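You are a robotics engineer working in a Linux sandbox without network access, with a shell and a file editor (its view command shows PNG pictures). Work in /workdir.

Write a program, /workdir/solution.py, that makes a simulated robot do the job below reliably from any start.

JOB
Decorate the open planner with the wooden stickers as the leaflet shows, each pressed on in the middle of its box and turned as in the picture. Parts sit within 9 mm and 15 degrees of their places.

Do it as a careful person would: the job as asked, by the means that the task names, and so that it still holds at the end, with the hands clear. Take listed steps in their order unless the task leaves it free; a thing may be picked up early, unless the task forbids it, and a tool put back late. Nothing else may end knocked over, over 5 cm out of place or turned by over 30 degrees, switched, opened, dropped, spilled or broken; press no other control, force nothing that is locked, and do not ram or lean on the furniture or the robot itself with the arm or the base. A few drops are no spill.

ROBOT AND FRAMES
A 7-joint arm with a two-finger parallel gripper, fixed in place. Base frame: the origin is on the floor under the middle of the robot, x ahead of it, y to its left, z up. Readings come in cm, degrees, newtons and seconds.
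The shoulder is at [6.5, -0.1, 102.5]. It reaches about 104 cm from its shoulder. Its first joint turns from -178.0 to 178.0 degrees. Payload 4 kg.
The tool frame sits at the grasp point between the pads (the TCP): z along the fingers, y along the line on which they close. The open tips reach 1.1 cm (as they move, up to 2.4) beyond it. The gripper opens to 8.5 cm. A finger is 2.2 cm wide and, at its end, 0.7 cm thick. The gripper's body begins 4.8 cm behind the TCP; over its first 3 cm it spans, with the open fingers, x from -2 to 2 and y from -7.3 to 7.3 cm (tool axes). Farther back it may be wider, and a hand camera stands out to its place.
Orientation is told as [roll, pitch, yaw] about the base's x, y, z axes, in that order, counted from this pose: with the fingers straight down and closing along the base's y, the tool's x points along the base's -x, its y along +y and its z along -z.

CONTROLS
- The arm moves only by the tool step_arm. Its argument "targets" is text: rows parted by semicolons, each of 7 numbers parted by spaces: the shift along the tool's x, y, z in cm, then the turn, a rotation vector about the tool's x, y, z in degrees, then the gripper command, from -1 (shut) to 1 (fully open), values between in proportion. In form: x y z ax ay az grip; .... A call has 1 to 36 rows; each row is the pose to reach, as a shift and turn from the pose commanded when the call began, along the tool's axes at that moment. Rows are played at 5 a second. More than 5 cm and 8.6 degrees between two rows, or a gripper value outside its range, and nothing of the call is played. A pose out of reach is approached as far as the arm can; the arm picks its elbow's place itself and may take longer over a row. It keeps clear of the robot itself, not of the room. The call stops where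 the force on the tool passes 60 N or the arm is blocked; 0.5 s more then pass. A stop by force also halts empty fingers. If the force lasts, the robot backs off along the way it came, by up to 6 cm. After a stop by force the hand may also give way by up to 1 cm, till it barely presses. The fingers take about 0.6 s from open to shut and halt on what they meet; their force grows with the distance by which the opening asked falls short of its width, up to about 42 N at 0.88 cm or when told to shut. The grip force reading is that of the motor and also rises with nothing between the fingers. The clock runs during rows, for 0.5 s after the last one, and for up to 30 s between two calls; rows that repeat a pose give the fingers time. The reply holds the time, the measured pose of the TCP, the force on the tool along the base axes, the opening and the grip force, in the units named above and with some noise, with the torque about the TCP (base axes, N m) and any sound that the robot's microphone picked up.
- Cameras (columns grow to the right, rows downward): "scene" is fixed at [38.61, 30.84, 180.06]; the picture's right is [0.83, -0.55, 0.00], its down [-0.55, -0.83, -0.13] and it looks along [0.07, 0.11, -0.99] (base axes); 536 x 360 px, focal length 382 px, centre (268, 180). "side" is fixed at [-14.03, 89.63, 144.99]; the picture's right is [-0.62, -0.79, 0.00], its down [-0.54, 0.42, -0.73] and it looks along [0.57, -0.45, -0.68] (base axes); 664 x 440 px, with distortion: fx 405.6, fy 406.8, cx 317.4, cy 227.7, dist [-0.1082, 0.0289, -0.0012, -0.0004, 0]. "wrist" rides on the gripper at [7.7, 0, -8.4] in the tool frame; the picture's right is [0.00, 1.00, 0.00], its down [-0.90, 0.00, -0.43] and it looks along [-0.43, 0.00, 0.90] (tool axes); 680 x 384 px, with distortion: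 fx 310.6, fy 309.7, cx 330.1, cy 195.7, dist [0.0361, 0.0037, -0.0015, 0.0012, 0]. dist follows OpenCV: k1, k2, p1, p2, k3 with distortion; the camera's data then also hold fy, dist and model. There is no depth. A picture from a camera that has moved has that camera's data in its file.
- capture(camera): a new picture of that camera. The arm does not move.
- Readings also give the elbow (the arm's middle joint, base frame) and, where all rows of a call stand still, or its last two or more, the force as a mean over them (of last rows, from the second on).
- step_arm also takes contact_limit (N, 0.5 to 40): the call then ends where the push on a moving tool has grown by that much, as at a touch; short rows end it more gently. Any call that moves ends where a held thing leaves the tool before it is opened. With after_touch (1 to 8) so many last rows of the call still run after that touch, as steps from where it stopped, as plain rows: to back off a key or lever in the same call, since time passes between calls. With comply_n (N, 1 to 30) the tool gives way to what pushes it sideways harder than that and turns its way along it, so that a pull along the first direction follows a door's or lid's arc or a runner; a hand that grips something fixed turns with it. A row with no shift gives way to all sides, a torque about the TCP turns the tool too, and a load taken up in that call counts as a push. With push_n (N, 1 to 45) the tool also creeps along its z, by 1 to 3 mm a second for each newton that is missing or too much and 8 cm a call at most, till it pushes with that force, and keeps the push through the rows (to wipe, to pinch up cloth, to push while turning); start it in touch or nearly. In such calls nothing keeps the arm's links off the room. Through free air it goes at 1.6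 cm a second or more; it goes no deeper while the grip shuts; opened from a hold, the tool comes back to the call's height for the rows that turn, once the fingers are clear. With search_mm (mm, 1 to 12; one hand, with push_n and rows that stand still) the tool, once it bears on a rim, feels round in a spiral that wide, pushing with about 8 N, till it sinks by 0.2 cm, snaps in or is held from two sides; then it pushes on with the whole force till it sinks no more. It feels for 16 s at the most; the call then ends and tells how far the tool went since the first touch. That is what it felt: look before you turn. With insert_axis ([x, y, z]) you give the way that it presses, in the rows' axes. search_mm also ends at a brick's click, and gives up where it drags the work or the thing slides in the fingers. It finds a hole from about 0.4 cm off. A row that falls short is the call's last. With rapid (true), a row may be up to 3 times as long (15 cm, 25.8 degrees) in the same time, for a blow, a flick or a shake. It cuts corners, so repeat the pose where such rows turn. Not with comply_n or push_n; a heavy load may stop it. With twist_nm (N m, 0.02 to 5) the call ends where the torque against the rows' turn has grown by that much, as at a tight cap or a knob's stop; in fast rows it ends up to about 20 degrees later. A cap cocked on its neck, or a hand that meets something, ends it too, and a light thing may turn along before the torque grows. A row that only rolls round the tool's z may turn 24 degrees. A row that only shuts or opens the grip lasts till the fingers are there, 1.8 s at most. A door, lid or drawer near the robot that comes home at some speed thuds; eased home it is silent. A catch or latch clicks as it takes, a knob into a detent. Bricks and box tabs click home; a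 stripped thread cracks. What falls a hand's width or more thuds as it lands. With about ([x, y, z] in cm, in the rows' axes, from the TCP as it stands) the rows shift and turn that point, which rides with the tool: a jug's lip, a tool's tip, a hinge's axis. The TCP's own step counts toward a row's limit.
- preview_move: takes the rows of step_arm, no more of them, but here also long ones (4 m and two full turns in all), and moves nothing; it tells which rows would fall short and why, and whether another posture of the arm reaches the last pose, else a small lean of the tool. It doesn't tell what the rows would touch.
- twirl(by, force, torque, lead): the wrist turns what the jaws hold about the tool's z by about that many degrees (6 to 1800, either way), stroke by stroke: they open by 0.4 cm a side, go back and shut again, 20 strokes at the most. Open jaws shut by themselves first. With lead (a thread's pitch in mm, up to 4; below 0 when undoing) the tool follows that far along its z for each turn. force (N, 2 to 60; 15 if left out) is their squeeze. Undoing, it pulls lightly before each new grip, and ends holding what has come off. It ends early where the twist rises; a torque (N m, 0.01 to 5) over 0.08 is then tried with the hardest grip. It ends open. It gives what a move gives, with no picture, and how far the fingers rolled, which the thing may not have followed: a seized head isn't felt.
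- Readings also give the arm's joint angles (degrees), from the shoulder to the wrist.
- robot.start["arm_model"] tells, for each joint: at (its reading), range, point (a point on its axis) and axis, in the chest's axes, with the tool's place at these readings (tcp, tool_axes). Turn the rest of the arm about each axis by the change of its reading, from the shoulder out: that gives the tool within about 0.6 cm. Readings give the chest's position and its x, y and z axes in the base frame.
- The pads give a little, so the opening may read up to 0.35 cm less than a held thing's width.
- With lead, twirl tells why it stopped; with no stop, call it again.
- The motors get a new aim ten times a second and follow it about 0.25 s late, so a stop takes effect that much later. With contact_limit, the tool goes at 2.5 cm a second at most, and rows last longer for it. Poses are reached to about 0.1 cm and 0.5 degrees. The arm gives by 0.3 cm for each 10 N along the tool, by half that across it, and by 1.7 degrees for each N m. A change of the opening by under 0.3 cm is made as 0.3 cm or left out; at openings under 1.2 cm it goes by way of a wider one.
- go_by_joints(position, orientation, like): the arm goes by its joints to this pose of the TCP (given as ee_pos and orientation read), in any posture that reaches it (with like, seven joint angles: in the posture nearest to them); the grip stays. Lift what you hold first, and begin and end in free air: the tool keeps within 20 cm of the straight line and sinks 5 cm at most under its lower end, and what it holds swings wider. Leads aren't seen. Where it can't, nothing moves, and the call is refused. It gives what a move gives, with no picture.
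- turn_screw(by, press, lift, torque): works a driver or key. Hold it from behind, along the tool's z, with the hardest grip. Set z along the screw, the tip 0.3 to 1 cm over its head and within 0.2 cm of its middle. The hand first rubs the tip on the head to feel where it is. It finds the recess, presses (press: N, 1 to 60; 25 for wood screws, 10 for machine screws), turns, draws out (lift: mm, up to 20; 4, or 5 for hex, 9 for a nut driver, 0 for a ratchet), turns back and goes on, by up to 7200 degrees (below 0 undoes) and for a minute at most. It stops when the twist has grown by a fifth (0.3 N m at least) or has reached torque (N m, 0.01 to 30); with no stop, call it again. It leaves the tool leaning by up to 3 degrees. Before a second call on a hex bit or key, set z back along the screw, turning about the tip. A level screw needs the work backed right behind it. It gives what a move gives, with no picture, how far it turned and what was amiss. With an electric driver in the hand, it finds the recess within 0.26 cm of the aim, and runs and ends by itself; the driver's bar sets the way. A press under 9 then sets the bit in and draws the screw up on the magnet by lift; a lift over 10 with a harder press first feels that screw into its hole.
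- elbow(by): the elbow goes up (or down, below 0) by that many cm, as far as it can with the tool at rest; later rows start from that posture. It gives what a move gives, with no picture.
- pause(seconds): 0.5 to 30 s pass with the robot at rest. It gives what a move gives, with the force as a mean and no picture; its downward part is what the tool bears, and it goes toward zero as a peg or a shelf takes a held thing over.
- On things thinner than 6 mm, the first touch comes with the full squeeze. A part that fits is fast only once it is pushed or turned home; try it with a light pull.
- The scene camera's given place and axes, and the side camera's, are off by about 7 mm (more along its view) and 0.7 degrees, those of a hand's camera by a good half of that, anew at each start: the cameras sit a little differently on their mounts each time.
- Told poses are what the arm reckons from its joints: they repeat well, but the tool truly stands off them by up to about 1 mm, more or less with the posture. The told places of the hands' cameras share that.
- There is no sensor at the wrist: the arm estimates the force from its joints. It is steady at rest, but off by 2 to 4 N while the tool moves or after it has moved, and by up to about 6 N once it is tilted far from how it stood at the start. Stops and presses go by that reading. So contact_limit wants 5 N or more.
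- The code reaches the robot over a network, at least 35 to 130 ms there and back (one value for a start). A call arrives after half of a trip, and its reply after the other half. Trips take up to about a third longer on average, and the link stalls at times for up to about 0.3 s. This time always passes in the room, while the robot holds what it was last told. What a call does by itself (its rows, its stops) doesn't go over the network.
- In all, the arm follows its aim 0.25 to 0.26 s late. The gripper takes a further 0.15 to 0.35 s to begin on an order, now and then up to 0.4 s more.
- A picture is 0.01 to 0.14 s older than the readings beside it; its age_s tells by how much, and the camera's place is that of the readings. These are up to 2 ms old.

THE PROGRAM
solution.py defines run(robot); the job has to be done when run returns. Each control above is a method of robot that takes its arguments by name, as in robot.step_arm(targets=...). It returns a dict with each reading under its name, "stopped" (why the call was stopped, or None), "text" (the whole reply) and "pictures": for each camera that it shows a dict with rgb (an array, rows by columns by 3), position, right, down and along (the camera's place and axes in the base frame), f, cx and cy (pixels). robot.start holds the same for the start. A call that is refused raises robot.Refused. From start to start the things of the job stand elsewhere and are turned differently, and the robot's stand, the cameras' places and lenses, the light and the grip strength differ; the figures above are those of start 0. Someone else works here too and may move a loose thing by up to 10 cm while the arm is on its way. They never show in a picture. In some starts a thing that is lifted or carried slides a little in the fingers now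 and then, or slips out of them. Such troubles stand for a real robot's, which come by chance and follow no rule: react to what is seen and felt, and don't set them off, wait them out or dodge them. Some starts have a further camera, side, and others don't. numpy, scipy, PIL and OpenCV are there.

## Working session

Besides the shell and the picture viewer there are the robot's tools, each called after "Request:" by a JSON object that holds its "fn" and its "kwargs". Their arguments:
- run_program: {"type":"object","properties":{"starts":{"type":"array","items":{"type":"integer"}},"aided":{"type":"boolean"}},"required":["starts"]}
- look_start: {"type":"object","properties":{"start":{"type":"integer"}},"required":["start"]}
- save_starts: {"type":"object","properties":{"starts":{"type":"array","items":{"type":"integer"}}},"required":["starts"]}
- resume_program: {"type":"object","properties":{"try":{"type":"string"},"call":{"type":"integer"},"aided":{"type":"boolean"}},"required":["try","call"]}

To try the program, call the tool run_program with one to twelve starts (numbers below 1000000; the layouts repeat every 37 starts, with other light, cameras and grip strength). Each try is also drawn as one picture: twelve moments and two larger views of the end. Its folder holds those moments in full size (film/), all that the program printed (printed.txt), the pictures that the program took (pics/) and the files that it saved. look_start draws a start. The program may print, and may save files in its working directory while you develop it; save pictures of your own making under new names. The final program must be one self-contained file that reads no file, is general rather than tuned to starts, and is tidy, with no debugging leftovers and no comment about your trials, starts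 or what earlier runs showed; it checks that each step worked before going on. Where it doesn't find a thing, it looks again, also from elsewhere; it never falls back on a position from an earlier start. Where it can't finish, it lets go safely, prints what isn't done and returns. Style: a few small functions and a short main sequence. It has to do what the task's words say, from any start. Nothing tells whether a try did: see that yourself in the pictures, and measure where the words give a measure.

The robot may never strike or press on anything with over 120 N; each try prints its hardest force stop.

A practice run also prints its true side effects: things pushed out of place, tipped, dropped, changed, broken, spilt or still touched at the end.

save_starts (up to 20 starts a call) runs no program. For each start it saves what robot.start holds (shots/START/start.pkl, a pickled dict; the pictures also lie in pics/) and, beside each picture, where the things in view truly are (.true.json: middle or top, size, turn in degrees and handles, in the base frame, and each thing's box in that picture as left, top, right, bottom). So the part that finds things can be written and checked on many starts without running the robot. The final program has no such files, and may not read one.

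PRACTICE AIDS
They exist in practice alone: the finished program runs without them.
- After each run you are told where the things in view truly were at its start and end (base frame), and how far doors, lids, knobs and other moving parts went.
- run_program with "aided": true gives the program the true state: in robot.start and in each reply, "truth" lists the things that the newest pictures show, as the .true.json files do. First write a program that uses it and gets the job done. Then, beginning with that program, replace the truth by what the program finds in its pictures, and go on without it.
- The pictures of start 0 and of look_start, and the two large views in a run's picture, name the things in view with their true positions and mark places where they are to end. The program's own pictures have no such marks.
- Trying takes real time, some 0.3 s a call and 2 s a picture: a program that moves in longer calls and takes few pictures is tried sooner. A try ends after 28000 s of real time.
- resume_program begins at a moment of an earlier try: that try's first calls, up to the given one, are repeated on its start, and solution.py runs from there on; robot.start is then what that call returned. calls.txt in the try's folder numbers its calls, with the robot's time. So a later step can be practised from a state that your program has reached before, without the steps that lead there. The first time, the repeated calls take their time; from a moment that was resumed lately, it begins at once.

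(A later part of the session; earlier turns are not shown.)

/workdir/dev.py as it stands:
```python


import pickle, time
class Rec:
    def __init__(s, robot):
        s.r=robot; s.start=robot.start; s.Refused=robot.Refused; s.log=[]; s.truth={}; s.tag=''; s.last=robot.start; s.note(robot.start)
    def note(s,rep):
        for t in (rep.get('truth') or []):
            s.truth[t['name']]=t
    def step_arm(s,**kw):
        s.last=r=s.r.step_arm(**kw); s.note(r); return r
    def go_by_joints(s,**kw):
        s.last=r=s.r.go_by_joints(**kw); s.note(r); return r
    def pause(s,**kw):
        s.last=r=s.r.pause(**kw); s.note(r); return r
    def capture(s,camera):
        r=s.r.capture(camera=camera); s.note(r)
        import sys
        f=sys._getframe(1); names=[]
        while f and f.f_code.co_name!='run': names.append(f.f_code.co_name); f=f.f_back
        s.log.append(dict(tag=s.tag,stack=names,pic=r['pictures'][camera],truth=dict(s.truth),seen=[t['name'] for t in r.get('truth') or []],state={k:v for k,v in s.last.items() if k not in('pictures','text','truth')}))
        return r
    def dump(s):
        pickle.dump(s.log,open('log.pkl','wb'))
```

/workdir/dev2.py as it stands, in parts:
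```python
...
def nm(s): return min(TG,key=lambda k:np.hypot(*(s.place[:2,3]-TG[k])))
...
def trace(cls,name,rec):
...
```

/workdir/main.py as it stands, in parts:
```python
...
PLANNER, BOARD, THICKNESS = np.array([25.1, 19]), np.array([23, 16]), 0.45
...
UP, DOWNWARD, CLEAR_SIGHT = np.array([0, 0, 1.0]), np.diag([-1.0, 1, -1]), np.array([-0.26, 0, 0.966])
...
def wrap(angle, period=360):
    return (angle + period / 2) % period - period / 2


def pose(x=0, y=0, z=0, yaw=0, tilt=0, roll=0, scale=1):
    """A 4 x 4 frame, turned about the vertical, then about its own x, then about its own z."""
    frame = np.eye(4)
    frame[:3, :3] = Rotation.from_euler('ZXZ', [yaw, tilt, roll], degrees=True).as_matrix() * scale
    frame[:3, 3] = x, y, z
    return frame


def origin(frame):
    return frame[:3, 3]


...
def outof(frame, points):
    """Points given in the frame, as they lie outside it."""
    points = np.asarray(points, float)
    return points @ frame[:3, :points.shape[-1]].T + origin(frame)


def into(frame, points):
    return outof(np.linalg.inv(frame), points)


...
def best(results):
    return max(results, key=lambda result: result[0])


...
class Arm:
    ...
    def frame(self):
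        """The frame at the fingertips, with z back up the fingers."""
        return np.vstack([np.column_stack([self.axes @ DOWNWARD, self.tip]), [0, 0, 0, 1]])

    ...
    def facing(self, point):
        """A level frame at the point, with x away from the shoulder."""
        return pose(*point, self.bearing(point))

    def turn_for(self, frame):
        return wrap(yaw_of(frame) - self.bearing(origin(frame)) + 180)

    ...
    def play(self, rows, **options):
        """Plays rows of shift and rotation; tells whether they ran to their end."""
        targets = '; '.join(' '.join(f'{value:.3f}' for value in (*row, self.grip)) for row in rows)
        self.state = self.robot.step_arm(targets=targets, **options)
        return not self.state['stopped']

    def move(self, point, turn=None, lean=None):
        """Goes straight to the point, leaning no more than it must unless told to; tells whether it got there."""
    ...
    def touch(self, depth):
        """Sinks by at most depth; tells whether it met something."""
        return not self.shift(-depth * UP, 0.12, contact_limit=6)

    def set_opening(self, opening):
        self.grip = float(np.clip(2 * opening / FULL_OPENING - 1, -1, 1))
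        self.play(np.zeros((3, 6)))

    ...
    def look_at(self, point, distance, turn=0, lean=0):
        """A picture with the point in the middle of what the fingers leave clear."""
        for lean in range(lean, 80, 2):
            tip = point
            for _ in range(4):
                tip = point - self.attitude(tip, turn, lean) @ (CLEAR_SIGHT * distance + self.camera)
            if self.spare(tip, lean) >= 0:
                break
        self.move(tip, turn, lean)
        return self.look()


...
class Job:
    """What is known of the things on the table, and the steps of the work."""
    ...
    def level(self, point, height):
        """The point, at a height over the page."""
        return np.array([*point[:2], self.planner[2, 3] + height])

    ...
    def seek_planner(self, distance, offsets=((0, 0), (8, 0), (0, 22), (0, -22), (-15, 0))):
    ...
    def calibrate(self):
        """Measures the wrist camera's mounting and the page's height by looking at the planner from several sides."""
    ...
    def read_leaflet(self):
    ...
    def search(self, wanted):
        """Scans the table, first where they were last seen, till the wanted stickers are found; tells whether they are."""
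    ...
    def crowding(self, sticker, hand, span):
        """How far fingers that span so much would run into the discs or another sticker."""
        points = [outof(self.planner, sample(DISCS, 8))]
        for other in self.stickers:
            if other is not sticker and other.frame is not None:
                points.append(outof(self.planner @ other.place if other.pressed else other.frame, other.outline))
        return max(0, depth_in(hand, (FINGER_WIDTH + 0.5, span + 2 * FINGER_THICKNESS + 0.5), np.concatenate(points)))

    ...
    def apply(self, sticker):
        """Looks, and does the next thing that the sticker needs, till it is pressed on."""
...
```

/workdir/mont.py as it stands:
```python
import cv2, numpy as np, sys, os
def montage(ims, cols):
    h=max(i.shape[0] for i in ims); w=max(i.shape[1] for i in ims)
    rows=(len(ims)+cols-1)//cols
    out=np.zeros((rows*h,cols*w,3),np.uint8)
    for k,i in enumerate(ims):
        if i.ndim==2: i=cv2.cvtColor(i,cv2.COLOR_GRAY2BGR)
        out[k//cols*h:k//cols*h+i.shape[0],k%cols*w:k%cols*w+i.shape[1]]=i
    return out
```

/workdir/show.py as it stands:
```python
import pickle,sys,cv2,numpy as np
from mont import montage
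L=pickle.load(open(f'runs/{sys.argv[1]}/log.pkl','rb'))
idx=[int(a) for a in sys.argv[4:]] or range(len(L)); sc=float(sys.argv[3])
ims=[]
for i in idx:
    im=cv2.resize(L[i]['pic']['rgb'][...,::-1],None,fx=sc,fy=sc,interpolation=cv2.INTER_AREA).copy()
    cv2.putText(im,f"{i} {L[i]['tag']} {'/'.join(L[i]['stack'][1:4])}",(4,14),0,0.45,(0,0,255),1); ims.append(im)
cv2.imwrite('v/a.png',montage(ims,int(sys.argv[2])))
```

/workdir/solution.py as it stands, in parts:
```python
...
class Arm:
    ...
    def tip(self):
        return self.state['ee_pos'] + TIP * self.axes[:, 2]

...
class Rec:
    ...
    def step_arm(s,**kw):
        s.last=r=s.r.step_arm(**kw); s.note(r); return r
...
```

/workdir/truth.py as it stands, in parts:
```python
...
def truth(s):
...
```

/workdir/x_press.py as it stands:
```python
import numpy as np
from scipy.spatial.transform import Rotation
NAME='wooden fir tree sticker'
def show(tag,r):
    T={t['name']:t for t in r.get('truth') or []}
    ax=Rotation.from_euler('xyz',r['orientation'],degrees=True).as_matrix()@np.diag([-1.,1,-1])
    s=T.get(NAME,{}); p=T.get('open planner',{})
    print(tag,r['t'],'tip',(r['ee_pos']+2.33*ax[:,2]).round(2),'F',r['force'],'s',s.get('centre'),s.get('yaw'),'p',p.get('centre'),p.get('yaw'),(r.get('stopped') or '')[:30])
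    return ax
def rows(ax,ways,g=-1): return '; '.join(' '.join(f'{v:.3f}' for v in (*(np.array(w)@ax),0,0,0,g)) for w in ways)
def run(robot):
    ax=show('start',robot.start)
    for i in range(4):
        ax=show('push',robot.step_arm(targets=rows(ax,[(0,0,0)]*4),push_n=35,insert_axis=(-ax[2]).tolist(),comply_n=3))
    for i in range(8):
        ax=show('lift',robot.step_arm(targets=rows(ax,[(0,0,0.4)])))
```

View /workdir/runs/019_start2/film.png

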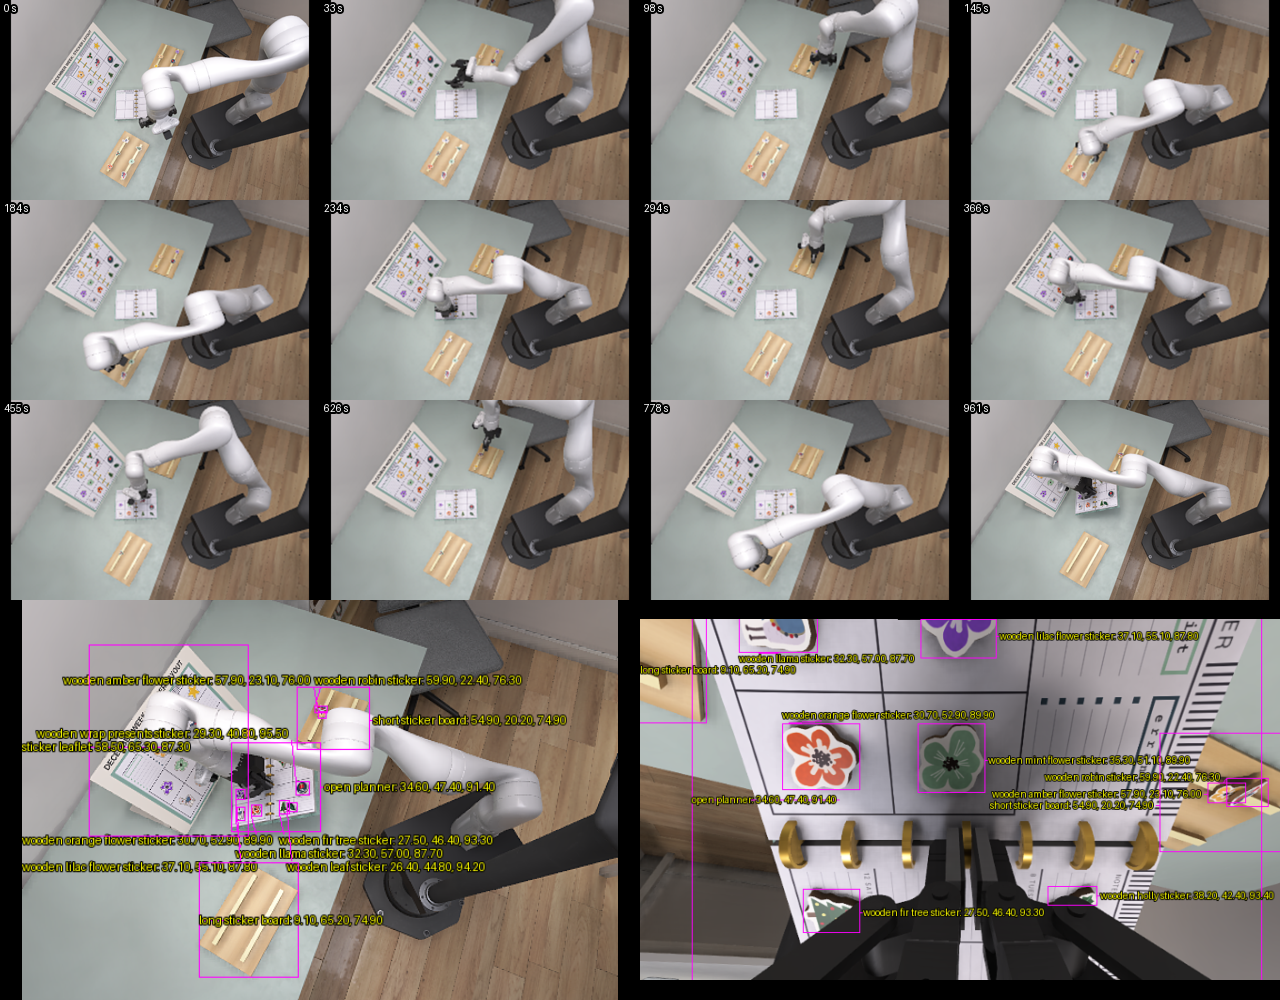

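```bash
cd /workdir && grep -vE "check_planner|plan_grasp" runs/019_start2/trace.txt | awk '/press \(robin/{f=1} f' | sed -n 1,14p | cut -c1-160; python - <<'E'
import pickle
L=pickle.load(open('/workdir/runs/019_start2/log.pkl','rb'))
for i in range(54,60):
    s=L[i]['state']; T=L[i]['truth']['wooden robin sticker']; print(i,s['ee_pos'],s['orientation'],s['opening'],T['centre'],T['yaw'],T['tilt'])
print(T)
E
python show.py 019_start2 2 0.9 54 55 56 57
```

```text
467 #55 press (robin) -> True o0.0 bel <35.2 44.6 75.56 -111> true [35.1, 44.7, 80.4] -111.0 0
472 #57 locate (amber) -> view o0.0 bel <57.9 23.1 76.39 -36> true [58.0, 23.1, 76.0] -36.0 0
480 #57 touch (1.50) -> True o3.89 z 76.39
480 #57 pick (amber) -> None o3.89 bel <57.9 23.1 76.39 -36> true [58.0, 23.1, 76.0] -36.0 0
485 #59 locate (amber) -> view o3.89 bel <57.9 23.1 76.33 -36> true [58.0, 23.1, 76.0] -36.0 0
492 #59 touch (1.50) -> True o3.89 z 76.38
492 #59 pick (amber) -> None o3.89 bel <57.9 23.1 76.33 -36> true [58.0, 23.1, 76.0] -36.0 0
496 #61 locate (amber) -> view o3.89 bel <57.9 23.0 76.14 -36> true [58.0, 23.1, 76.0] -36.0 0
503 #61 touch (1.50) -> True o3.89 z 76.35
503 #61 pick (amber) -> None o3.89 bel <57.9 23.0 76.14 -36> true [58.0, 23.1, 76.0] -36.0 0
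508 #63 locate (amber) -> view o3.89 bel <58.0 23.0 76.19 -36> true [58.0, 23.1, 76.0] -36.0 0
514 #63 touch (1.50) -> True o3.89 z 76.34
514 #63 pick (amber) -> None o3.89 bel <58.0 23.0 76.19 -36> true [58.0, 23.1, 76.0] -36.0 0
519 #65 locate (amber) -> view o3.89 bel <57.9 23.1 76.33 -36> true [58.0, 23.1, 76.0] -36.0 0
54 [34.73, 44.63, 84.43] [-0.4, 0.1, -52.4] 3.89 [35.1, 44.7, 75.4] -110.0 0
55 [50.9, 22.34, 84.5] [0.1, -0.1, -83.0] 0.0 [50.9, 22.4, 81.9] -141.0 0
56 [58.13, 23.15, 84.61] [0.1, 0.0, -85.4] 0.0 [58.1, 23.2, 82.0] -143.0 0
57 [51.4, 25.64, 84.59] [0.2, 0.2, -105.3] 3.89 [53.3, 25.2, 82.1] -163.0 1
58 [58.02, 23.06, 84.47] [-0.4, -0.1, -110.8] 3.89 [59.9, 22.4, 82.0] -168.0 1
59 [51.37, 25.57, 84.54] [0.4, 0.1, -105.9] 3.89 [53.3, 25.1, 82.1] -162.0 0
{'name': 'wooden robin sticker', 'centre': [53.3, 25.1, 82.1], 'size': [3.6, 2.8, 0.4], 'yaw': -162.0, 'tilt': 0, 'foot_top_z': [81.9, 82.3]}
```

View /workdir/v/a.png

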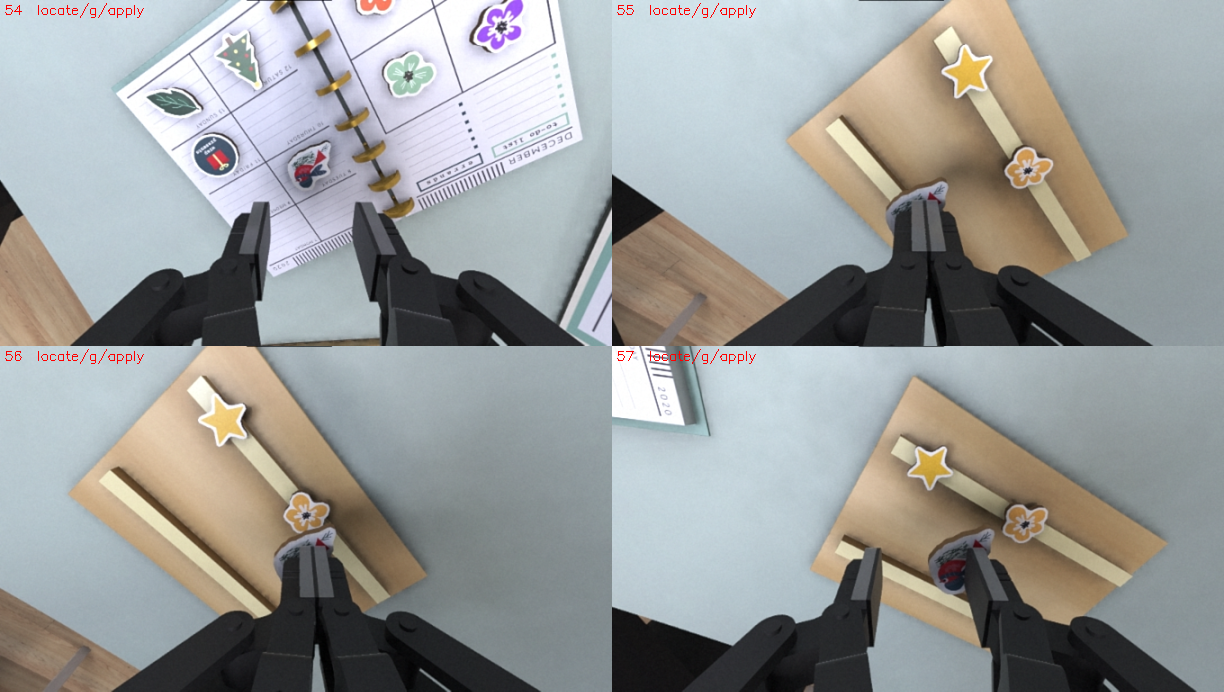

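```bash
cd /workdir && python - <<'E'
L=[l.split() for l in open('/workdir/runs/019_start2/calls.txt') if l[0].isdigit()]
print([(l[0],l[1],l[3][:4]) for l in L if 450<float(l[1])<469])
s=open('x_press.py').read()
s=s[:s.index('def run')].replace('fir tree','robin')+'''
class R:
    def __init__(s,robot): s.r=robot; s.st=robot.start; s.T={}; s.note()
    def note(s):
        s.T.update({t['name']:t for t in s.st.get('truth') or []})
        s.ax=Rotation.from_euler('xyz',s.st['orientation'],degrees=True).as_matrix()@np.diag([-1.,1,-1]); s.tip=s.st['ee_pos']+2.33*s.ax[:,2]
    def go(s,ways,g=-1,**k): s.st=s.r.step_arm(targets=rows(s.ax,ways,g),**k); s.note(); return not s.st['stopped']
    def shift(s,w,step,g=-1,**k): return s.go([np.array(w)*f for f in np.linspace(0,1,int(np.linalg.norm(w)/step)+2)[1:]],g,**k)
    def push(s,F,n,g=-1,**k): s.go([(0,0,0)]*n,g,push_n=F,insert_axis=(-s.ax[2]).tolist(),**k)
    @property
    def c(s): return np.array(s.T[NAME]['centre'])
'''
open('x_base.py','w').write(s)
open('solution.py','w').write(s+'''
def run(robot):
    r=R(robot); o=[]
    for F,n in [(35,30)]*3+[(35,7)]*4+[(44,30)]*3+[(20,30)]*4:
        r.push(F,n); z=r.tip[2]; c=r.c; r.shift((0,0,7),1); r.go([(0,0,0)])
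        print(F,n,round(z,3),c,'->',r.c,r.T[NAME]['yaw'])
        r.shift(np.array([35.2,44.6,76.5])-r.tip,2); r.shift((0,0,-1.3),0.12,contact_limit=6)
''')
E
```

```text
[('232', '451.5', 'step'), ('233', '451.6', 'capt'), ('234', '455.2', 'step'), ('235', '456.2', 'step'), ('236', '458.7', 'step'), ('237', '465.3', 'step'), ('238', '467.4', 'step')]
```

Request:
{"fn": "resume_program", "kwargs": {"try": "019_start2", "call": 236, "aided": true}}

```text
start 2: the program ran to its end; ended at 628 s after 70 calls; force stops 0; side effects: wk robin is still touched; picture: runs/020_start2/film.png
truly, at the start (base frame, cm): open planner middle [35.0, 48.6, 75.2], turned -111.0 degrees; wooden robin sticker middle [1.3, 68.3, 76.0], turned -45.0 degrees; wooden mint flower sticker middle [5.9, 62.3, 76.0], turned -61.0 degrees; wooden fir tree sticker middle [10.7, 56.4, 76.0], turned -48.0 degrees; wooden orange flower sticker middle [8.1, 73.4, 76.0], turned -57.0 degrees; wooden holly sticker middle [12.4, 67.2, 76.0], turned -42.0 degrees; wooden llama sticker middle [17.3, 61.5, 76.0], turned -55.0 degrees; wooden leaf sticker middle [46.9, 22.6, 76.0], turned -39.0 degrees; wooden wrap presents sticker middle [52.0, 17.2, 76.0], turned -55.0 degrees; wooden lilac flower sticker middle [57.3, 11.7, 76.0], turned -42.0 degrees; wooden star sticker middle [53.0, 28.5, 76.0], turned -51.0 degrees; wooden amber flower sticker middle [58.1, 23.0, 76.0], turned -36.0 degrees; long sticker board middle [9.3, 64.8, 74.9], turned -52.0 degrees
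truly, at the end (base frame, cm): open planner middle [35.2, 49.0, 75.2], turned -111.0 degrees; wooden robin sticker middle [35.2, 44.8, 75.4], turned -110.0 degrees; wooden mint flower sticker middle [36.0, 53.0, 75.4], turned -110.0 degrees; wooden fir tree sticker middle [27.9, 47.5, 75.4], turned -110.0 degrees; wooden orange flower sticker middle [31.4, 54.8, 75.4], turned -111.0 degrees; wooden holly sticker middle [12.0, 65.6, 76.0], turned -42.0 degrees; wooden llama sticker middle [33.2, 59.4, 75.4], turned -110.0 degrees; wooden leaf sticker middle [25.8, 42.9, 75.4], turned -111.0 degrees; wooden wrap presents sticker middle [29.6, 41.5, 75.4], turned -108.0 degrees; wooden lilac flower sticker middle [37.9, 57.4, 75.4], turned -110.0 degrees; wooden star sticker middle [52.9, 28.5, 76.0], turned -51.0 degrees; wooden amber flower sticker middle [58.0, 23.1, 76.0], turned -36.0 degrees; sticker leaflet middle [58.5, 65.3, 87.3], turned -47.0 degrees; short sticker board middle [55.0, 20.1, 74.9], turned -46.0 degrees; long sticker board middle [8.9, 63.2, 74.9], turned -52.0 degrees
35 30 75.63 [35.2 44.7 75.4] -> [35.1 44.7 80.4] -110.0
35 30 75.63 [35.2 44.6 75.4] -> [35.2 44.6 80.4] -110.0
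35 30 75.62 [35.2 44.6 75.4] -> [35.2 44.6 80.4] -110.0
35 7 75.63 [35.2 44.6 75.4] -> [35.2 44.6 80.5] -110.0
35 7 75.63 [35.1 44.7 75.4] -> [35.1 44.7 75.4] -110.0
35 7 75.63 [35.1 44.7 75.4] -> [35.1 44.7 75.4] -110.0
35 7 75.61 [35.1 44.7 75.4] -> [35.1 44.7 75.4] -110.0
44 30 75.62 [35.2 44.7 75.4] -> [35.2 44.7 75.4] -110.0
44 30 75.61 [35.2 44.8 75.4] -> [35.2 44.8 75.4] -110.0
44 30 75.62 [35.2 44.8 75.4] -> [35.2 44.8 75.4] -110.0
20 30 75.65 [35.2 44.8 75.4] -> [35.2 44.8 75.4] -110.0
20 30 75.67 [35.2 44.8 75.4] -> [35.2 44.8 75.4] -110.0
20 30 75.65 [35.2 44.8 75.4] -> [35.2 44.8 75.4] -110.0
20 30 75.65 [35.2 44.8 75.4] -> [35.2 44.8 75.4] -110.0
```

```bash
cd /workdir && cat x_base.py > solution.py && cat >> solution.py <<'E'
def run(robot):
    r=R(robot); print(r.tip, r.st['force'])
    for F,n in [(0,0),(0,0),(10,5),(15,7),(20,7),(25,7),(30,7),(35,7),(35,14),(35,30),(35,30),(35,30),(35,30)]:
        if F: r.push(F,n)
        z=r.tip[2]; c=r.c; r.shift((0,0,4),1); r.go([(0,0,0)])
        print(F,n,round(z,3),c,'->',r.c,r.T[NAME]['yaw'])
        r.shift(np.array([35.2,44.6,76.5])-r.tip,2); r.shift((0,0,-1.3),0.12,contact_limit=6)
E
```

```text
(no output)
```

Request:
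{"fn": "resume_program", "kwargs": {"try": "019_start2", "call": 236, "aided": true}}

```text
start 2: the program ran to its end; ended at 578 s after 63 calls; force stops 0; side effects: wk robin is still touched; picture: runs/021_start2/film.png
truly, at the start (base frame, cm): open planner middle [35.0, 48.6, 75.2], turned -111.0 degrees; wooden robin sticker middle [1.3, 68.3, 76.0], turned -45.0 degrees; wooden mint flower sticker middle [5.9, 62.3, 76.0], turned -61.0 degrees; wooden fir tree sticker middle [10.7, 56.4, 76.0], turned -48.0 degrees; wooden orange flower sticker middle [8.1, 73.4, 76.0], turned -57.0 degrees; wooden holly sticker middle [12.4, 67.2, 76.0], turned -42.0 degrees; wooden llama sticker middle [17.3, 61.5, 76.0], turned -55.0 degrees; wooden leaf sticker middle [46.9, 22.6, 76.0], turned -39.0 degrees; wooden wrap presents sticker middle [52.0, 17.2, 76.0], turned -55.0 degrees; wooden lilac flower sticker middle [57.3, 11.7, 76.0], turned -42.0 degrees; wooden star sticker middle [53.0, 28.5, 76.0], turned -51.0 degrees; wooden amber flower sticker middle [58.1, 23.0, 76.0], turned -36.0 degrees; long sticker board middle [9.3, 64.8, 74.9], turned -52.0 degrees
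truly, at the end (base frame, cm): open planner middle [35.1, 48.8, 75.2], turned -111.0 degrees; wooden robin sticker middle [35.2, 44.8, 75.4], turned -110.0 degrees; wooden mint flower sticker middle [35.9, 52.9, 75.4], turned -110.0 degrees; wooden fir tree sticker middle [27.8, 47.4, 75.4], turned -110.0 degrees; wooden orange flower sticker middle [31.4, 54.7, 75.4], turned -111.0 degrees; wooden holly sticker middle [12.0, 65.6, 76.0], turned -42.0 degrees; wooden llama sticker middle [33.1, 59.2, 75.4], turned -110.0 degrees; wooden leaf sticker middle [25.7, 42.8, 75.4], turned -111.0 degrees; wooden wrap presents sticker middle [29.5, 41.4, 75.4], turned -108.0 degrees; wooden lilac flower sticker middle [37.9, 57.3, 75.4], turned -110.0 degrees; wooden star sticker middle [52.9, 28.5, 76.0], turned -51.0 degrees; wooden amber flower sticker middle [58.0, 23.1, 76.0], turned -36.0 degrees; sticker leaflet middle [58.5, 65.3, 87.3], turned -47.0 degrees; short sticker board middle [55.0, 20.1, 74.9], turned -46.0 degrees; long sticker board middle [8.9, 63.2, 74.9], turned -52.0 degrees
[35.18704338 44.61016539 75.68005678] [-1.3, 0.4, 0.6]
0 0 75.68 [35.1 44.7 75.4] -> [35.1 44.7 75.4] -110.0
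0 0 75.68 [35.1 44.7 75.4] -> [35.1 44.7 75.4] -110.0
10 5 75.67 [35.1 44.7 75.4] -> [35.1 44.7 75.4] -110.0
15 7 75.67 [35.1 44.7 75.4] -> [35.1 44.7 75.4] -110.0
20 7 75.66 [35.1 44.7 75.4] -> [35.1 44.7 75.4] -110.0
25 7 75.65 [35.1 44.7 75.4] -> [35.1 44.7 75.4] -110.0
30 7 75.64 [35.2 44.7 75.4] -> [35.1 44.7 75.4] -110.0
35 7 75.63 [35.1 44.7 75.4] -> [35.1 44.7 75.4] -110.0
35 14 75.65 [35.2 44.7 75.4] -> [35.2 44.7 75.4] -110.0
35 30 75.63 [35.2 44.7 75.4] -> [35.2 44.7 75.4] -110.0
35 30 75.61 [35.2 44.8 75.4] -> [35.2 44.8 75.4] -110.0
35 30 75.65 [35.2 44.8 75.4] -> [35.2 44.8 75.4] -110.0
35 30 75.63 [35.2 44.8 75.4] -> [35.2 44.8 75.4] -110.0
```

```bash
cd /workdir && cat > x_glue.py <<'E'

VAR=[(6,10),(12,10),(20,10),(35,10),(6,10),(12,10),(20,10),(35,10),(20,30),(35,30),(12,30)]
def rel(rec,s):
    T=rec.truth[f'wooden {nm(s)} sticker']; P=rec.truth['open planner']
    return np.array(T['centre'][:2]), into(pose(*P['centre'],P['yaw']),T['centre'])[:2]
def nudge(job,s):
    arm=job.arm; rec=arm.robot; C=[]
    for a in range(0,360,15):
        x,y=into(pose(yaw=a),s.outline)[:,:2].T
        h=s.frame@pose(yaw=a)@pose(0,y.min()-0.7-0.35)
        C.append((-job.crowding(s,h,0)*10-abs(arm.turn_for(h))/200-abs(x[y<y.min()+0.1].mean()),h))
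    h=best(C)[1]; p=job.level(origin(h),0.25)
    arm.set_opening(0); arm.move(job.level(p,2),arm.turn_for(h)); arm.move(p); a0,r0=rel(rec,s); o=f' arm {abs(np.cross(origin(h)-origin(job.planner),h[:3,1])[2]):.0f}:'
    for k in range(7):
        arm.shift(h[:3,1]*0.3,0.1); a1,r1=rel(rec,s); o+=f' {np.linalg.norm(a1-a0):.1f}/{np.linalg.norm(r1-r0):.1f}'
        if np.linalg.norm(r1-r0)>0.4: break
    arm.shift(-h[:3,1]*0.6,0.3); arm.shift(5*UP,1)
    return o
def xpress(self,sticker):
    F,n=VAR.pop(0)
    arm, top = self.arm, self.level(origin(sticker.frame), THICKNESS)
    arm.set_opening(0); arm.move(top + 0.8 * UP); a0,r0=rel(arm.robot,sticker); arm.touch(1.3)
    way=-arm.facing(top)[:3,:3]@[0.28,0,0.96]
    arm.play(np.zeros((n, 6)), push_n=F, insert_axis=(way @ arm.axes).tolist())
    f=arm.facing(top)[:3,:3].T@arm.state['force']
    arm.shift(-(F/13+0.5)*way, 0.4); arm.shift(3*UP,1); a1,r1=rel(arm.robot,sticker)
    print(nm(sticker)[:5],F,n,f.round(),f'shift {np.linalg.norm(r1-r0):.1f}',nudge(self,sticker))
    self.seek_planner(36)
    return True
Job.press=xpress
Job.inspect=lambda self:None
E
cat main.py dev.py dev2.py x_glue.py > solution.py
```

```text
(no output)
```

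Request:
{"fn": "run_program", "kwargs": {"starts": [30,36], "aided": true}}

```text
start 30: the program ran to its end; ended at 770 s after 435 calls; force stops 0; side effects: none; picture: runs/022_start30/film.png
truly, at the start (base frame, cm): open planner middle [40.3, 43.7, 75.2], turned -149.0 degrees; wooden robin sticker middle [5.2, 65.6, 76.0], turned -47.0 degrees; wooden mint flower sticker middle [9.6, 59.4, 76.0], turned -63.0 degrees; wooden fir tree sticker middle [14.2, 53.4, 76.0], turned -50.0 degrees; wooden orange flower sticker middle [12.2, 70.4, 76.0], turned -59.0 degrees; wooden holly sticker middle [16.3, 64.0, 76.0], turned -44.0 degrees; wooden llama sticker middle [20.9, 58.2, 76.0], turned -57.0 degrees; wooden leaf sticker middle [50.1, 19.4, 76.0], turned -41.0 degrees; wooden wrap presents sticker middle [55.1, 13.8, 76.0], turned -57.0 degrees; wooden lilac flower sticker middle [60.1, 8.2, 76.0], turned -44.0 degrees; wooden star sticker middle [56.4, 25.1, 76.0], turned -53.0 degrees; wooden amber flower sticker middle [61.3, 19.4, 76.0], turned -38.0 degrees; short sticker board middle [58.2, 16.6, 74.9], turned -48.0 degrees; sticker leaflet middle [62.9, 61.6, 87.3], turned -43.0 degrees; long sticker board middle [13.1, 61.8, 74.9], turned -54.0 degrees
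truly, at the end (base frame, cm): open planner middle [41.9, 43.4, 75.2], turned -149.0 degrees; wooden robin sticker middle [40.3, 40.0, 75.4], turned -146.0 degrees; wooden mint flower sticker middle [45.6, 45.9, 75.4], turned -152.0 degrees; wooden fir tree sticker middle [35.6, 46.8, 75.4], turned -146.0 degrees; wooden orange flower sticker middle [43.0, 50.3, 75.4], turned -149.0 degrees; wooden holly sticker middle [41.6, 37.3, 75.4], turned -148.0 degrees; wooden llama sticker middle [47.1, 52.6, 75.4], turned -147.0 degrees; wooden leaf sticker middle [31.2, 44.3, 75.4], turned -149.0 degrees; wooden wrap presents sticker middle [33.3, 40.9, 75.4], turned -151.0 degrees; wooden lilac flower sticker middle [49.7, 48.2, 75.4], turned -145.0 degrees; wooden star sticker middle [37.4, 33.7, 75.4], turned -147.0 degrees; wooden amber flower sticker middle [47.6, 41.3, 75.4], turned -151.0 degrees; sticker leaflet middle [62.9, 61.6, 87.3], turned -43.0 degrees; short sticker board middle [58.4, 16.6, 74.9], turned -48.0 degrees; long sticker board middle [13.1, 61.6, 74.9], turned -55.0 degrees
leaf 6 10 [1. 2. 6.] shift 0.0  arm 2: 0.0/0.0 0.4/0.3 0.7/0.5
fir t 12 10 [-1.  3. 13.] shift 0.0  arm 2: 0.0/0.0 0.1/0.0 0.6/0.4
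orang 20 10 [-1.  0. 21.] shift 0.1  arm 7: 0.0/0.0 0.4/0.4 0.6/0.6
llama 35 10 [-3.  0. 37.] shift 0.0  arm 11: 0.0/0.0 0.0/0.1 0.0/0.2 0.0/0.2 0.4/0.1 0.4/0.1 0.6/0.4
wrap  6 10 [-1.  1.  7.] shift 0.0  arm 5: 0.0/0.0 0.4/0.3 0.7/0.5
lilac 12 10 [ 1.  0. 13.] shift 0.0  arm 9: 0.0/0.0 0.3/0.3 0.5/0.5
mint  20 10 [-2.  3. 22.] shift 0.0  arm 3: 0.0/0.0 0.3/0.1 0.6/0.3 0.9/0.6
robin 35 10 [-1.  0. 36.] shift 0.0  arm 3: 0.0/0.0 0.1/0.1 0.4/0.1 0.7/0.1 1.1/0.3 1.4/0.6
amber 20 30 [-3.  1. 22.] shift 0.1  arm 5: 0.0/0.0 0.1/0.1 0.6/0.2 0.8/0.4
holly 35 30 [-2.  0. 37.] shift 0.1  arm 3: 0.0/0.0 0.3/0.3 0.6/0.6
star 12 30 [ 1.  4. 13.] shift 0.0  arm 9: 0.0/0.0 0.3/0.3 0.5/0.5
ambe 0.4/-2 lila 0.5/4 mint 0.5/-3 llam 0.5/2 oran 0.6/0 holl 0.5/1 star 0.5/2 robi 0.9/3 wrap 0.4/-2 fir  0.3/3 leaf 0.4/0 
770.1 0 slips {'pick': 11, 'press': 11, 'searc': 1, 'seek_': 12, 'slide': 0, 'play': 0, 'move': 0} 0 2

start 36: the program ran to its end; ended at 1113 s after 700 calls; force stops 0; side effects: none; picture: runs/022_start36/film.png
truly, at the start (base frame, cm): open planner middle [47.0, 51.9, 75.2], turned -31.0 degrees; wooden robin sticker middle [13.4, 70.0, 76.0], turned -34.0 degrees; wooden mint flower sticker middle [19.1, 65.0, 76.0], turned -50.0 degrees; wooden fir tree sticker middle [25.0, 60.2, 76.0], turned -37.0 degrees; wooden orange flower sticker middle [19.0, 76.3, 76.0], turned -46.0 degrees; wooden holly sticker middle [24.5, 71.1, 76.0], turned -31.0 degrees; wooden llama sticker middle [30.4, 66.5, 76.0], turned -44.0 degrees; wooden leaf sticker middle [57.2, 26.2, 76.0], turned -45.0 degrees; wooden wrap presents sticker middle [61.8, 20.4, 76.0], turned -61.0 degrees; wooden lilac flower sticker middle [66.5, 14.4, 76.0], turned -48.0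 degrees; wooden star sticker middle [63.9, 31.5, 76.0], turned -57.0 degrees; wooden amber flower sticker middle [68.4, 25.6, 76.0], turned -42.0 degrees; long sticker board middle [21.9, 68.1, 74.9], turned -41.0 degrees
truly, at the end (base frame, cm): open planner middle [49.2, 50.1, 75.2], turned -39.0 degrees; wooden robin sticker middle [53.0, 48.4, 75.4], turned -34.0 degrees; wooden mint flower sticker middle [45.9, 51.6, 75.4], turned -39.0 degrees; wooden fir tree sticker middle [48.0, 42.4, 75.4], turned -39.0 degrees; wooden orange flower sticker middle [42.9, 48.0, 75.4], turned -42.0 degrees; wooden holly sticker middle [55.6, 51.3, 75.4], turned -38.0 degrees; wooden llama sticker middle [39.4, 51.0, 75.4], turned -37.0 degrees; wooden leaf sticker middle [52.1, 38.7, 75.4], turned -37.0 degrees; wooden wrap presents sticker middle [61.0, 24.8, 75.6], turned -67.0 degrees; wooden lilac flower sticker middle [42.6, 55.3, 75.4], turned -38.0 degrees; wooden star sticker middle [59.6, 48.8, 75.4], turned -40.0 degrees; wooden amber flower sticker middle [49.3, 55.8, 75.4], turned -38.0 degrees; short sticker board middle [65.3, 23.0, 74.9], turned -52.0 degrees
leaf 6 10 [-0. -1.  6.] shift 0.0  arm 2: 0.0/0.0 0.3/0.2 0.6/0.5
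fir t 12 10 [-3. -1. 12.] shift 0.0  arm 4: 0.0/0.0 0.3/0.2 0.5/0.4
orang 20 10 [-3. -1. 22.] shift 0.0  arm 6: 0.0/0.0 0.2/0.2 0.4/0.4
llama 35 10 [-5. -0. 37.] shift 0.0  arm 3: 0.0/0.0 0.1/0.1 0.6/0.3 0.7/0.4 1.0/0.7
lilac 6 10 [-2. -1.  6.] shift 0.0  arm 4: 0.0/0.0 0.2/0.2 0.4/0.4 0.7/0.7
mint  12 10 [-3. -1. 13.] shift 0.0  arm 3: 0.0/0.0 0.4/0.4 0.5/0.5
robin 20 10 [-1. -1. 21.] shift 0.0  arm 4: 0.0/0.0 0.2/0.2 0.5/0.5
amber 35 10 [-2. -2. 36.] shift 0.0  arm 5: 0.0/0.0 0.2/0.0 0.4/0.0 0.7/0.0 1.2/0.2 1.5/0.5
holly 20 30 [-4. -2. 22.] shift 0.0  arm 6: 0.0/0.0 0.1/0.0 0.4/0.1 0.8/0.0 1.2/0.4 1.4/0.6
star 35 30 [ 0. -1. 36.] shift 0.0  arm 8: 0.0/0.0 0.0/0.1 0.5/0.0 0.7/0.1 1.0/0.2 1.4/0.1 1.6/0.1
Not done: the sticker for the box at (9, -3) cm on the planner is not pressed on in its place.
ambe 0.4/1 lila 0.6/1 mint 0.6/0 llam 0.8/2 oran 0.4/-3 holl 0.4/1 star 0.1/-1 robi 0.5/5 wrap 18.8/-28 fir  0.5/0 leaf 0.7/2 
1112.9 1 slips {'pick': 39, 'press': 10, 'searc': 2, 'seek_': 11, 'slide': 2, 'play': 1, 'move': 1} 0 2
```

```bash
cd /workdir && grep -vE "check_planner|plan_grasp" runs/022_start36/trace.txt | awk '/locate \(wrap/{f=1} f' | sed -n 1,12p | cut -c1-160; python - <<'E'
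s=open('/workdir/x_glue.py').read()
s=s.replace("-abs(x[y<y.min()+0.1].mean()),h))","-abs(x[y<y.min()+0.1].mean())+0.5*abs(np.cross(origin(h)-origin(job.planner),h[:3,1])[2]),h))").replace("range(7)","range(4)")
a=s.index('def xpress'); b=s.index('Job.press=')
s=s[:a]+'''def xpress(self,sticker):
    arm, top = self.arm, self.level(origin(sticker.frame), THICKNESS)
    arm.set_opening(0); arm.move(top + 0.8 * UP); a0,r0=rel(arm.robot,sticker); arm.touch(1.3)
    way=-arm.facing(top)[:3,:3]@[0.3,0,0.954]
    for F,n in ((10,8),(22,4),(38,18)):
        arm.play(np.zeros((n, 6)), push_n=F, insert_axis=(way @ arm.axes).tolist())
    f=arm.facing(top)[:3,:3].T@arm.state['force']
    arm.shift(-(F/13+0.5)*way, 0.4); arm.shift(3*UP,1); a1,r1=rel(arm.robot,sticker)
    print(nm(sticker)[:5],f.round(),f'{np.linalg.norm(r1-r0):.1f}',nudge(self,sticker))
    self.seek_planner(36)
    return True
'''+s[b:]
open('/workdir/x_glue.py','w').write(s)
E
cat main.py dev.py dev2.py x_glue.py > solution.py; python - <<'E'
import re
t=open('/workdir/runs/022_start36/trace.txt').read()
print(re.findall(r'#(\d+) locate \(wrap',t)[:4])
E
```

```text
351 #41 locate (wrap ) -> view o0.0 bel <61.9 20.4 76.08 -60> true [61.9, 20.3, 76.0] -61.0 0
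360 #41 touch (1.50) -> True o4.37 z 75.70
363 #41 pick (wrap ) -> <0.0 -0.0 0.00 -105> o3.12 bel <61.9 20.4 76.08 -60> true [61.9, 20.3, 77.7] -61.0 0
364 #41 play () -> False o0.0stopped in row 5: the held thing left the tool; the commanded pose is now the measured one
364 #41 move ([53.8, 45.0, 77.5] 0.85) -> False o0.0 at [57.4, 34.4, 77.4] j [31.7, 55.8, -4.4, 63.9, 4.4, 60.9, -4.4]
365 #41 lay (wrap  <0.0 -0.0 0.00 -105>) -> None o0.0 bel <57.4 34.4 77.41 -43> true [60.5, 24.2, 75.7] -66.0 27
366 #42 locate (wrap ) -> None o0.0 bel <57.4 34.4 77.41 -43> true [60.5, 24.2, 75.7] -66.0 27
372 #44 see_board ([57.4, 34.4, 77.4]) -> (view B<65.4 22.9 74.76 -52>) o8.52
372 #44 search ((wrap )) -> True o8.52
391 #46 locate (wrap ) -> view o8.52 bel <60.6 24.3 75.79 -69> true [60.5, 24.2, 75.7] -66.0 27
398 #46 touch (1.50) -> True o4.37 z 75.70
398 #46 pick (wrap ) -> None o4.37 bel <60.6 24.3 75.79 -69> true [60.5, 24.3, 75.7] -66.0 27
['41', '42', '46', '48']
```

Request:
{"fn": "run_program", "kwargs": {"starts": [30,3], "aided": true}}

```text
start 30: the program ran to its end; ended at 1227 s after 600 calls; force stops 0; side effects: none; picture: runs/023_start30/film.png
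truly, at the start (base frame, cm): open planner middle [40.3, 43.7, 75.2], turned -149.0 degrees; wooden robin sticker middle [5.2, 65.6, 76.0], turned -47.0 degrees; wooden mint flower sticker middle [9.6, 59.4, 76.0], turned -63.0 degrees; wooden fir tree sticker middle [14.2, 53.4, 76.0], turned -50.0 degrees; wooden orange flower sticker middle [12.2, 70.4, 76.0], turned -59.0 degrees; wooden holly sticker middle [16.3, 64.0, 76.0], turned -44.0 degrees; wooden llama sticker middle [20.9, 58.2, 76.0], turned -57.0 degrees; wooden leaf sticker middle [50.1, 19.4, 76.0], turned -41.0 degrees; wooden wrap presents sticker middle [55.1, 13.8, 76.0], turned -57.0 degrees; wooden lilac flower sticker middle [60.1, 8.2, 76.0], turned -44.0 degrees; wooden star sticker middle [56.4, 25.1, 76.0], turned -53.0 degrees; wooden amber flower sticker middle [61.3, 19.4, 76.0], turned -38.0 degrees; short sticker board middle [58.2, 16.6, 74.9], turned -48.0 degrees; sticker leaflet middle [62.9, 61.6, 87.3], turned -43.0 degrees; long sticker board middle [13.1, 61.8, 74.9], turned -54.0 degrees
truly, at the end (base frame, cm): open planner middle [41.3, 44.4, 75.2], turned -153.0 degrees; wooden robin sticker middle [38.9, 41.2, 75.4], turned -148.0 degrees; wooden mint flower sticker middle [45.0, 46.5, 75.4], turned -151.0 degrees; wooden fir tree sticker middle [34.7, 47.8, 75.4], turned -158.0 degrees; wooden orange flower sticker middle [42.7, 51.0, 75.4], turned -153.0 degrees; wooden holly sticker middle [40.2, 37.9, 75.4], turned -152.0 degrees; wooden llama sticker middle [46.6, 53.6, 75.4], turned -152.0 degrees; wooden leaf sticker middle [30.3, 45.7, 75.4], turned -151.0 degrees; wooden wrap presents sticker middle [32.0, 42.7, 75.4], turned -148.0 degrees; wooden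 lilac flower sticker middle [62.2, 11.6, 75.0], turned -157.0 degrees; wooden star sticker middle [36.2, 35.2, 75.4], turned -150.0 degrees; wooden amber flower sticker middle [46.8, 42.7, 75.4], turned -152.0 degrees; short sticker board middle [58.3, 16.5, 74.9], turned -47.0 degrees
leaf [-4.  1. 41.] 0.0  arm 11: 0.0/0.0 0.2/0.1 0.6/0.4 0.8/0.6
fir t [ 3.  1. 40.] 0.0  arm 7: 0.0/0.0 0.1/0.1 0.4/0.4
orang [-3. -0. 42.] 0.1  arm 7: 0.0/0.0 0.4/0.3 0.6/0.5
llama [-2.  0. 40.] 0.0  arm 11: 0.0/0.0 0.2/0.1 0.6/0.0 0.8/0.1
wrap  [-1.  1. 40.] 0.0  arm 9: 0.0/0.0 0.0/0.0 0.3/0.1 0.6/0.1
mint  [-6.  2. 42.] 0.0  arm 4: 0.0/0.0 0.3/0.3 0.5/0.5
robin [-2.  2. 41.] 0.0  arm 4: 0.0/0.0 0.4/0.4
amber [-5.  1. 42.] 0.1  arm 6: 0.0/0.0 0.0/0.1 0.0/0.1 0.0/0.1
holly [-3.  1. 42.] 0.0  arm 7: 0.0/0.0 0.0/0.0 0.3/0.1 0.5/0.1
star [-2.  0. 41.] 0.0  arm 11: 0.0/0.0 0.3/0.1 0.6/0.4
Not done: the sticker for the box at (-9, -1) cm on the planner is not pressed on in its place.
ambe 0.4/1 lila 39.6/-4 mint 0.4/2 llam 0.2/1 oran 0.4/0 holl 0.1/1 star 0.4/3 robi 0.3/5 wrap 0.2/5 fir  0.5/-5 leaf 0.5/2 
1227.1 1 slips {'pick': 13, 'press': 10, 'searc': 5, 'seek_': 12, 'slide': 0, 'play': 1, 'move': 2} 0 3

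start 3: the program ran to its end; ended at 960 s after 500 calls; force stops 0; side effects: none; picture: runs/023_start3/film.png
truly, at the start (base frame, cm): open planner middle [44.3, 46.6, 75.2], turned 143.0 degrees; wooden robin sticker middle [12.9, 70.4, 76.0], turned -38.0 degrees; wooden mint flower sticker middle [18.2, 65.0, 76.0], turned -54.0 degrees; wooden fir tree sticker middle [23.7, 59.8, 76.0], turned -41.0 degrees; wooden orange flower sticker middle [19.0, 76.3, 76.0], turned -50.0 degrees; wooden holly sticker middle [24.0, 70.7, 76.0], turned -35.0 degrees; wooden llama sticker middle [29.6, 65.6, 76.0], turned -48.0 degrees; wooden leaf sticker middle [57.6, 25.4, 76.0], turned -36.0 degrees; wooden wrap presents sticker middle [63.0, 20.3, 76.0], turned -52.0 degrees; wooden lilac flower sticker middle [68.5, 15.1, 76.0], turned -39.0 degrees; wooden star sticker middle [63.4, 31.6, 76.0], turned -48.0 degrees; wooden amber flower sticker middle [68.8, 26.4, 76.0], turned -33.0 degrees; short sticker board middle [65.9, 23.3, 74.9], turned -43.0 degrees
truly, at the end (base frame, cm): open planner middle [44.4, 46.4, 75.2], turned 143.0 degrees; wooden robin sticker middle [40.5, 47.4, 75.4], turned 140.0 degrees; wooden mint flower sticker middle [47.9, 44.4, 75.4], turned 144.0 degrees; wooden fir tree sticker middle [44.9, 53.9, 75.4], turned 142.0 degrees; wooden orange flower sticker middle [51.0, 48.4, 75.4], turned 143.0 degrees; wooden holly sticker middle [38.1, 44.7, 75.4], turned 143.0 degrees; wooden llama sticker middle [54.9, 45.3, 75.4], turned 142.0 degrees; wooden leaf sticker middle [41.9, 57.0, 75.4], turned 139.0 degrees; wooden wrap presents sticker middle [38.9, 53.8, 75.4], turned 143.0 degrees; wooden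 lilac flower sticker middle [51.7, 41.3, 75.4], turned 144.0 degrees; wooden star sticker middle [34.0, 47.6, 75.4], turned 142.0 degrees; wooden amber flower sticker middle [44.8, 40.5, 75.4], turned 143.0 degrees; long sticker board middle [21.4, 68.2, 74.9], turned -46.0 degrees
leaf [ 2.  1. 40.] 0.0  arm 11: 0.0/0.0 0.3/0.2 0.6/0.5
fir t [ 1. -0. 39.] 0.0  arm 7: 0.0/0.0 0.0/0.0 0.0/0.0 0.0/0.0
orang [-1.  1. 40.] 0.0  arm 7: 0.0/0.0 0.1/0.0 0.2/0.1 0.2/0.1
llama [ 0.  2. 40.] 0.0  arm 11: 0.0/0.0 0.1/0.1 0.1/0.1 0.1/0.1
wrap  [ 0.  1. 40.] 0.1  arm 9: 0.0/0.0 0.0/0.0 0.0/0.0 0.0/0.0
lilac [-3.  1. 41.] 0.0  arm 9: 0.0/0.0 0.0/0.0 0.0/0.0 0.0/0.0
mint  [-1.  1. 40.] 0.0  arm 4: 0.0/0.0 0.0/0.0 0.2/0.2 0.2/0.2
robin [-2.  0. 41.] 0.0  arm 4: 0.0/0.0 0.0/0.0 0.1/0.1 0.1/0.1
amber [-3. -1. 41.] 0.0  arm 6: 0.0/0.0 0.1/0.1 0.1/0.1 0.1/0.1
holly [-3.  0. 41.] 0.0  arm 7: 0.0/0.0 0.0/0.0 0.0/0.0 0.0/0.0
star [-0. -0. 39.] 0.0  arm 10: 0.0/0.0 0.0/0.2 0.0/0.2 0.0/0.2
ambe 0.1/0 lila 0.2/1 mint 0.0/1 llam 0.2/-1 oran 0.1/0 holl 0.1/0 star 0.3/-1 robi 0.1/-3 wrap 0.1/0 fir  0.2/-1 leaf 0.7/-4 
960.0 0 slips {'pick': 11, 'press': 11, 'searc': 1, 'seek_': 12, 'slide': 2, 'play': 0, 'move': 0} 0 1
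```

```bash
cd /workdir && cat > x_glue2.py <<'E'

import re
def rel(rec,s):
    T=rec.truth[f'wooden {nm(s)} sticker']; P=rec.truth['open planner']
    return np.array(T['centre'][:2]), into(pose(*P['centre'],P['yaw']),T['centre'])[:2]
def snd(arm):
    m=[l for l in arm.state['text'].split('\n') if re.search('sound|heard|microph',l)]
    if m: print(m)
def cycle(job,s,F,n,sign):
    arm=job.arm; rec=arm.robot
    T=rec.truth[f'wooden {nm(s)} sticker']; s.frame=pose(*T['centre'],T['yaw']); top=job.level(origin(s.frame),THICKNESS)
    if F:
        arm.move(top+0.8*UP); arm.touch(1.3); way=-arm.facing(top)[:3,:3]@[0.3,0,0.954]
        arm.play(np.zeros((n, 6)), push_n=F, insert_axis=(way @ arm.axes).tolist()); snd(arm)
        arm.shift(-(F/13+0.8)*way, 0.4); snd(arm)
    r=origin(s.frame)-origin(job.planner); a=np.degrees(np.arctan2(r[1],r[0]))+(0 if sign>0 else 180)
    h=pose(*origin(s.frame),a); y=into(h,outof(s.frame,s.outline))[:,1]; h=h@pose(0,y.min()-0.7-0.3)
    arm.move(job.level(arm.tip,1.5)); arm.move(job.level(origin(h),1.5),wrap(arm.turn_for(h),180)); arm.move(job.level(origin(h),0.5)); arm.touch(1); z=arm.tip[2]; arm.shift(0.12*UP,1)
    a0,r0=rel(rec,s); o=''
    for k in range(3):
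        arm.shift(h[:3,1]*(0.6 if k==0 else 0.35),0.04); snd(arm); a1,r1=rel(rec,s); o+=f' {np.linalg.norm(a1-a0):.1f}/{np.linalg.norm(r1-r0):.1f}'
    print(F,n,f'dz {arm.tip[2]-z:.2f}',o)
    arm.shift(-h[:3,1]*0.5,0.3); arm.shift(2*UP,1)
def real_run(rec):
    job=Job(rec); job.calibrate(); job.read_leaflet(); job.search(job.stickers)
    s=next(s for s in job.stickers if nm(s)=='wrap presents'); Job.press=lambda self,s:True; job.apply(s); job.arm.set_opening(0)
    for i,(F,n) in enumerate([(0,0),(6,10),(12,10),(20,10),(35,10),(35,30),(0,0),(6,30),(12,30),(20,30),(35,10),(35,10),(44,30),(12,10),(35,5),(35,5),(20,10),(20,10)]): cycle(job,s,F,n,(-1)**i)
E
cat main.py dev.py dev2.py x_glue2.py > solution.py
```

```text
(no output)
```

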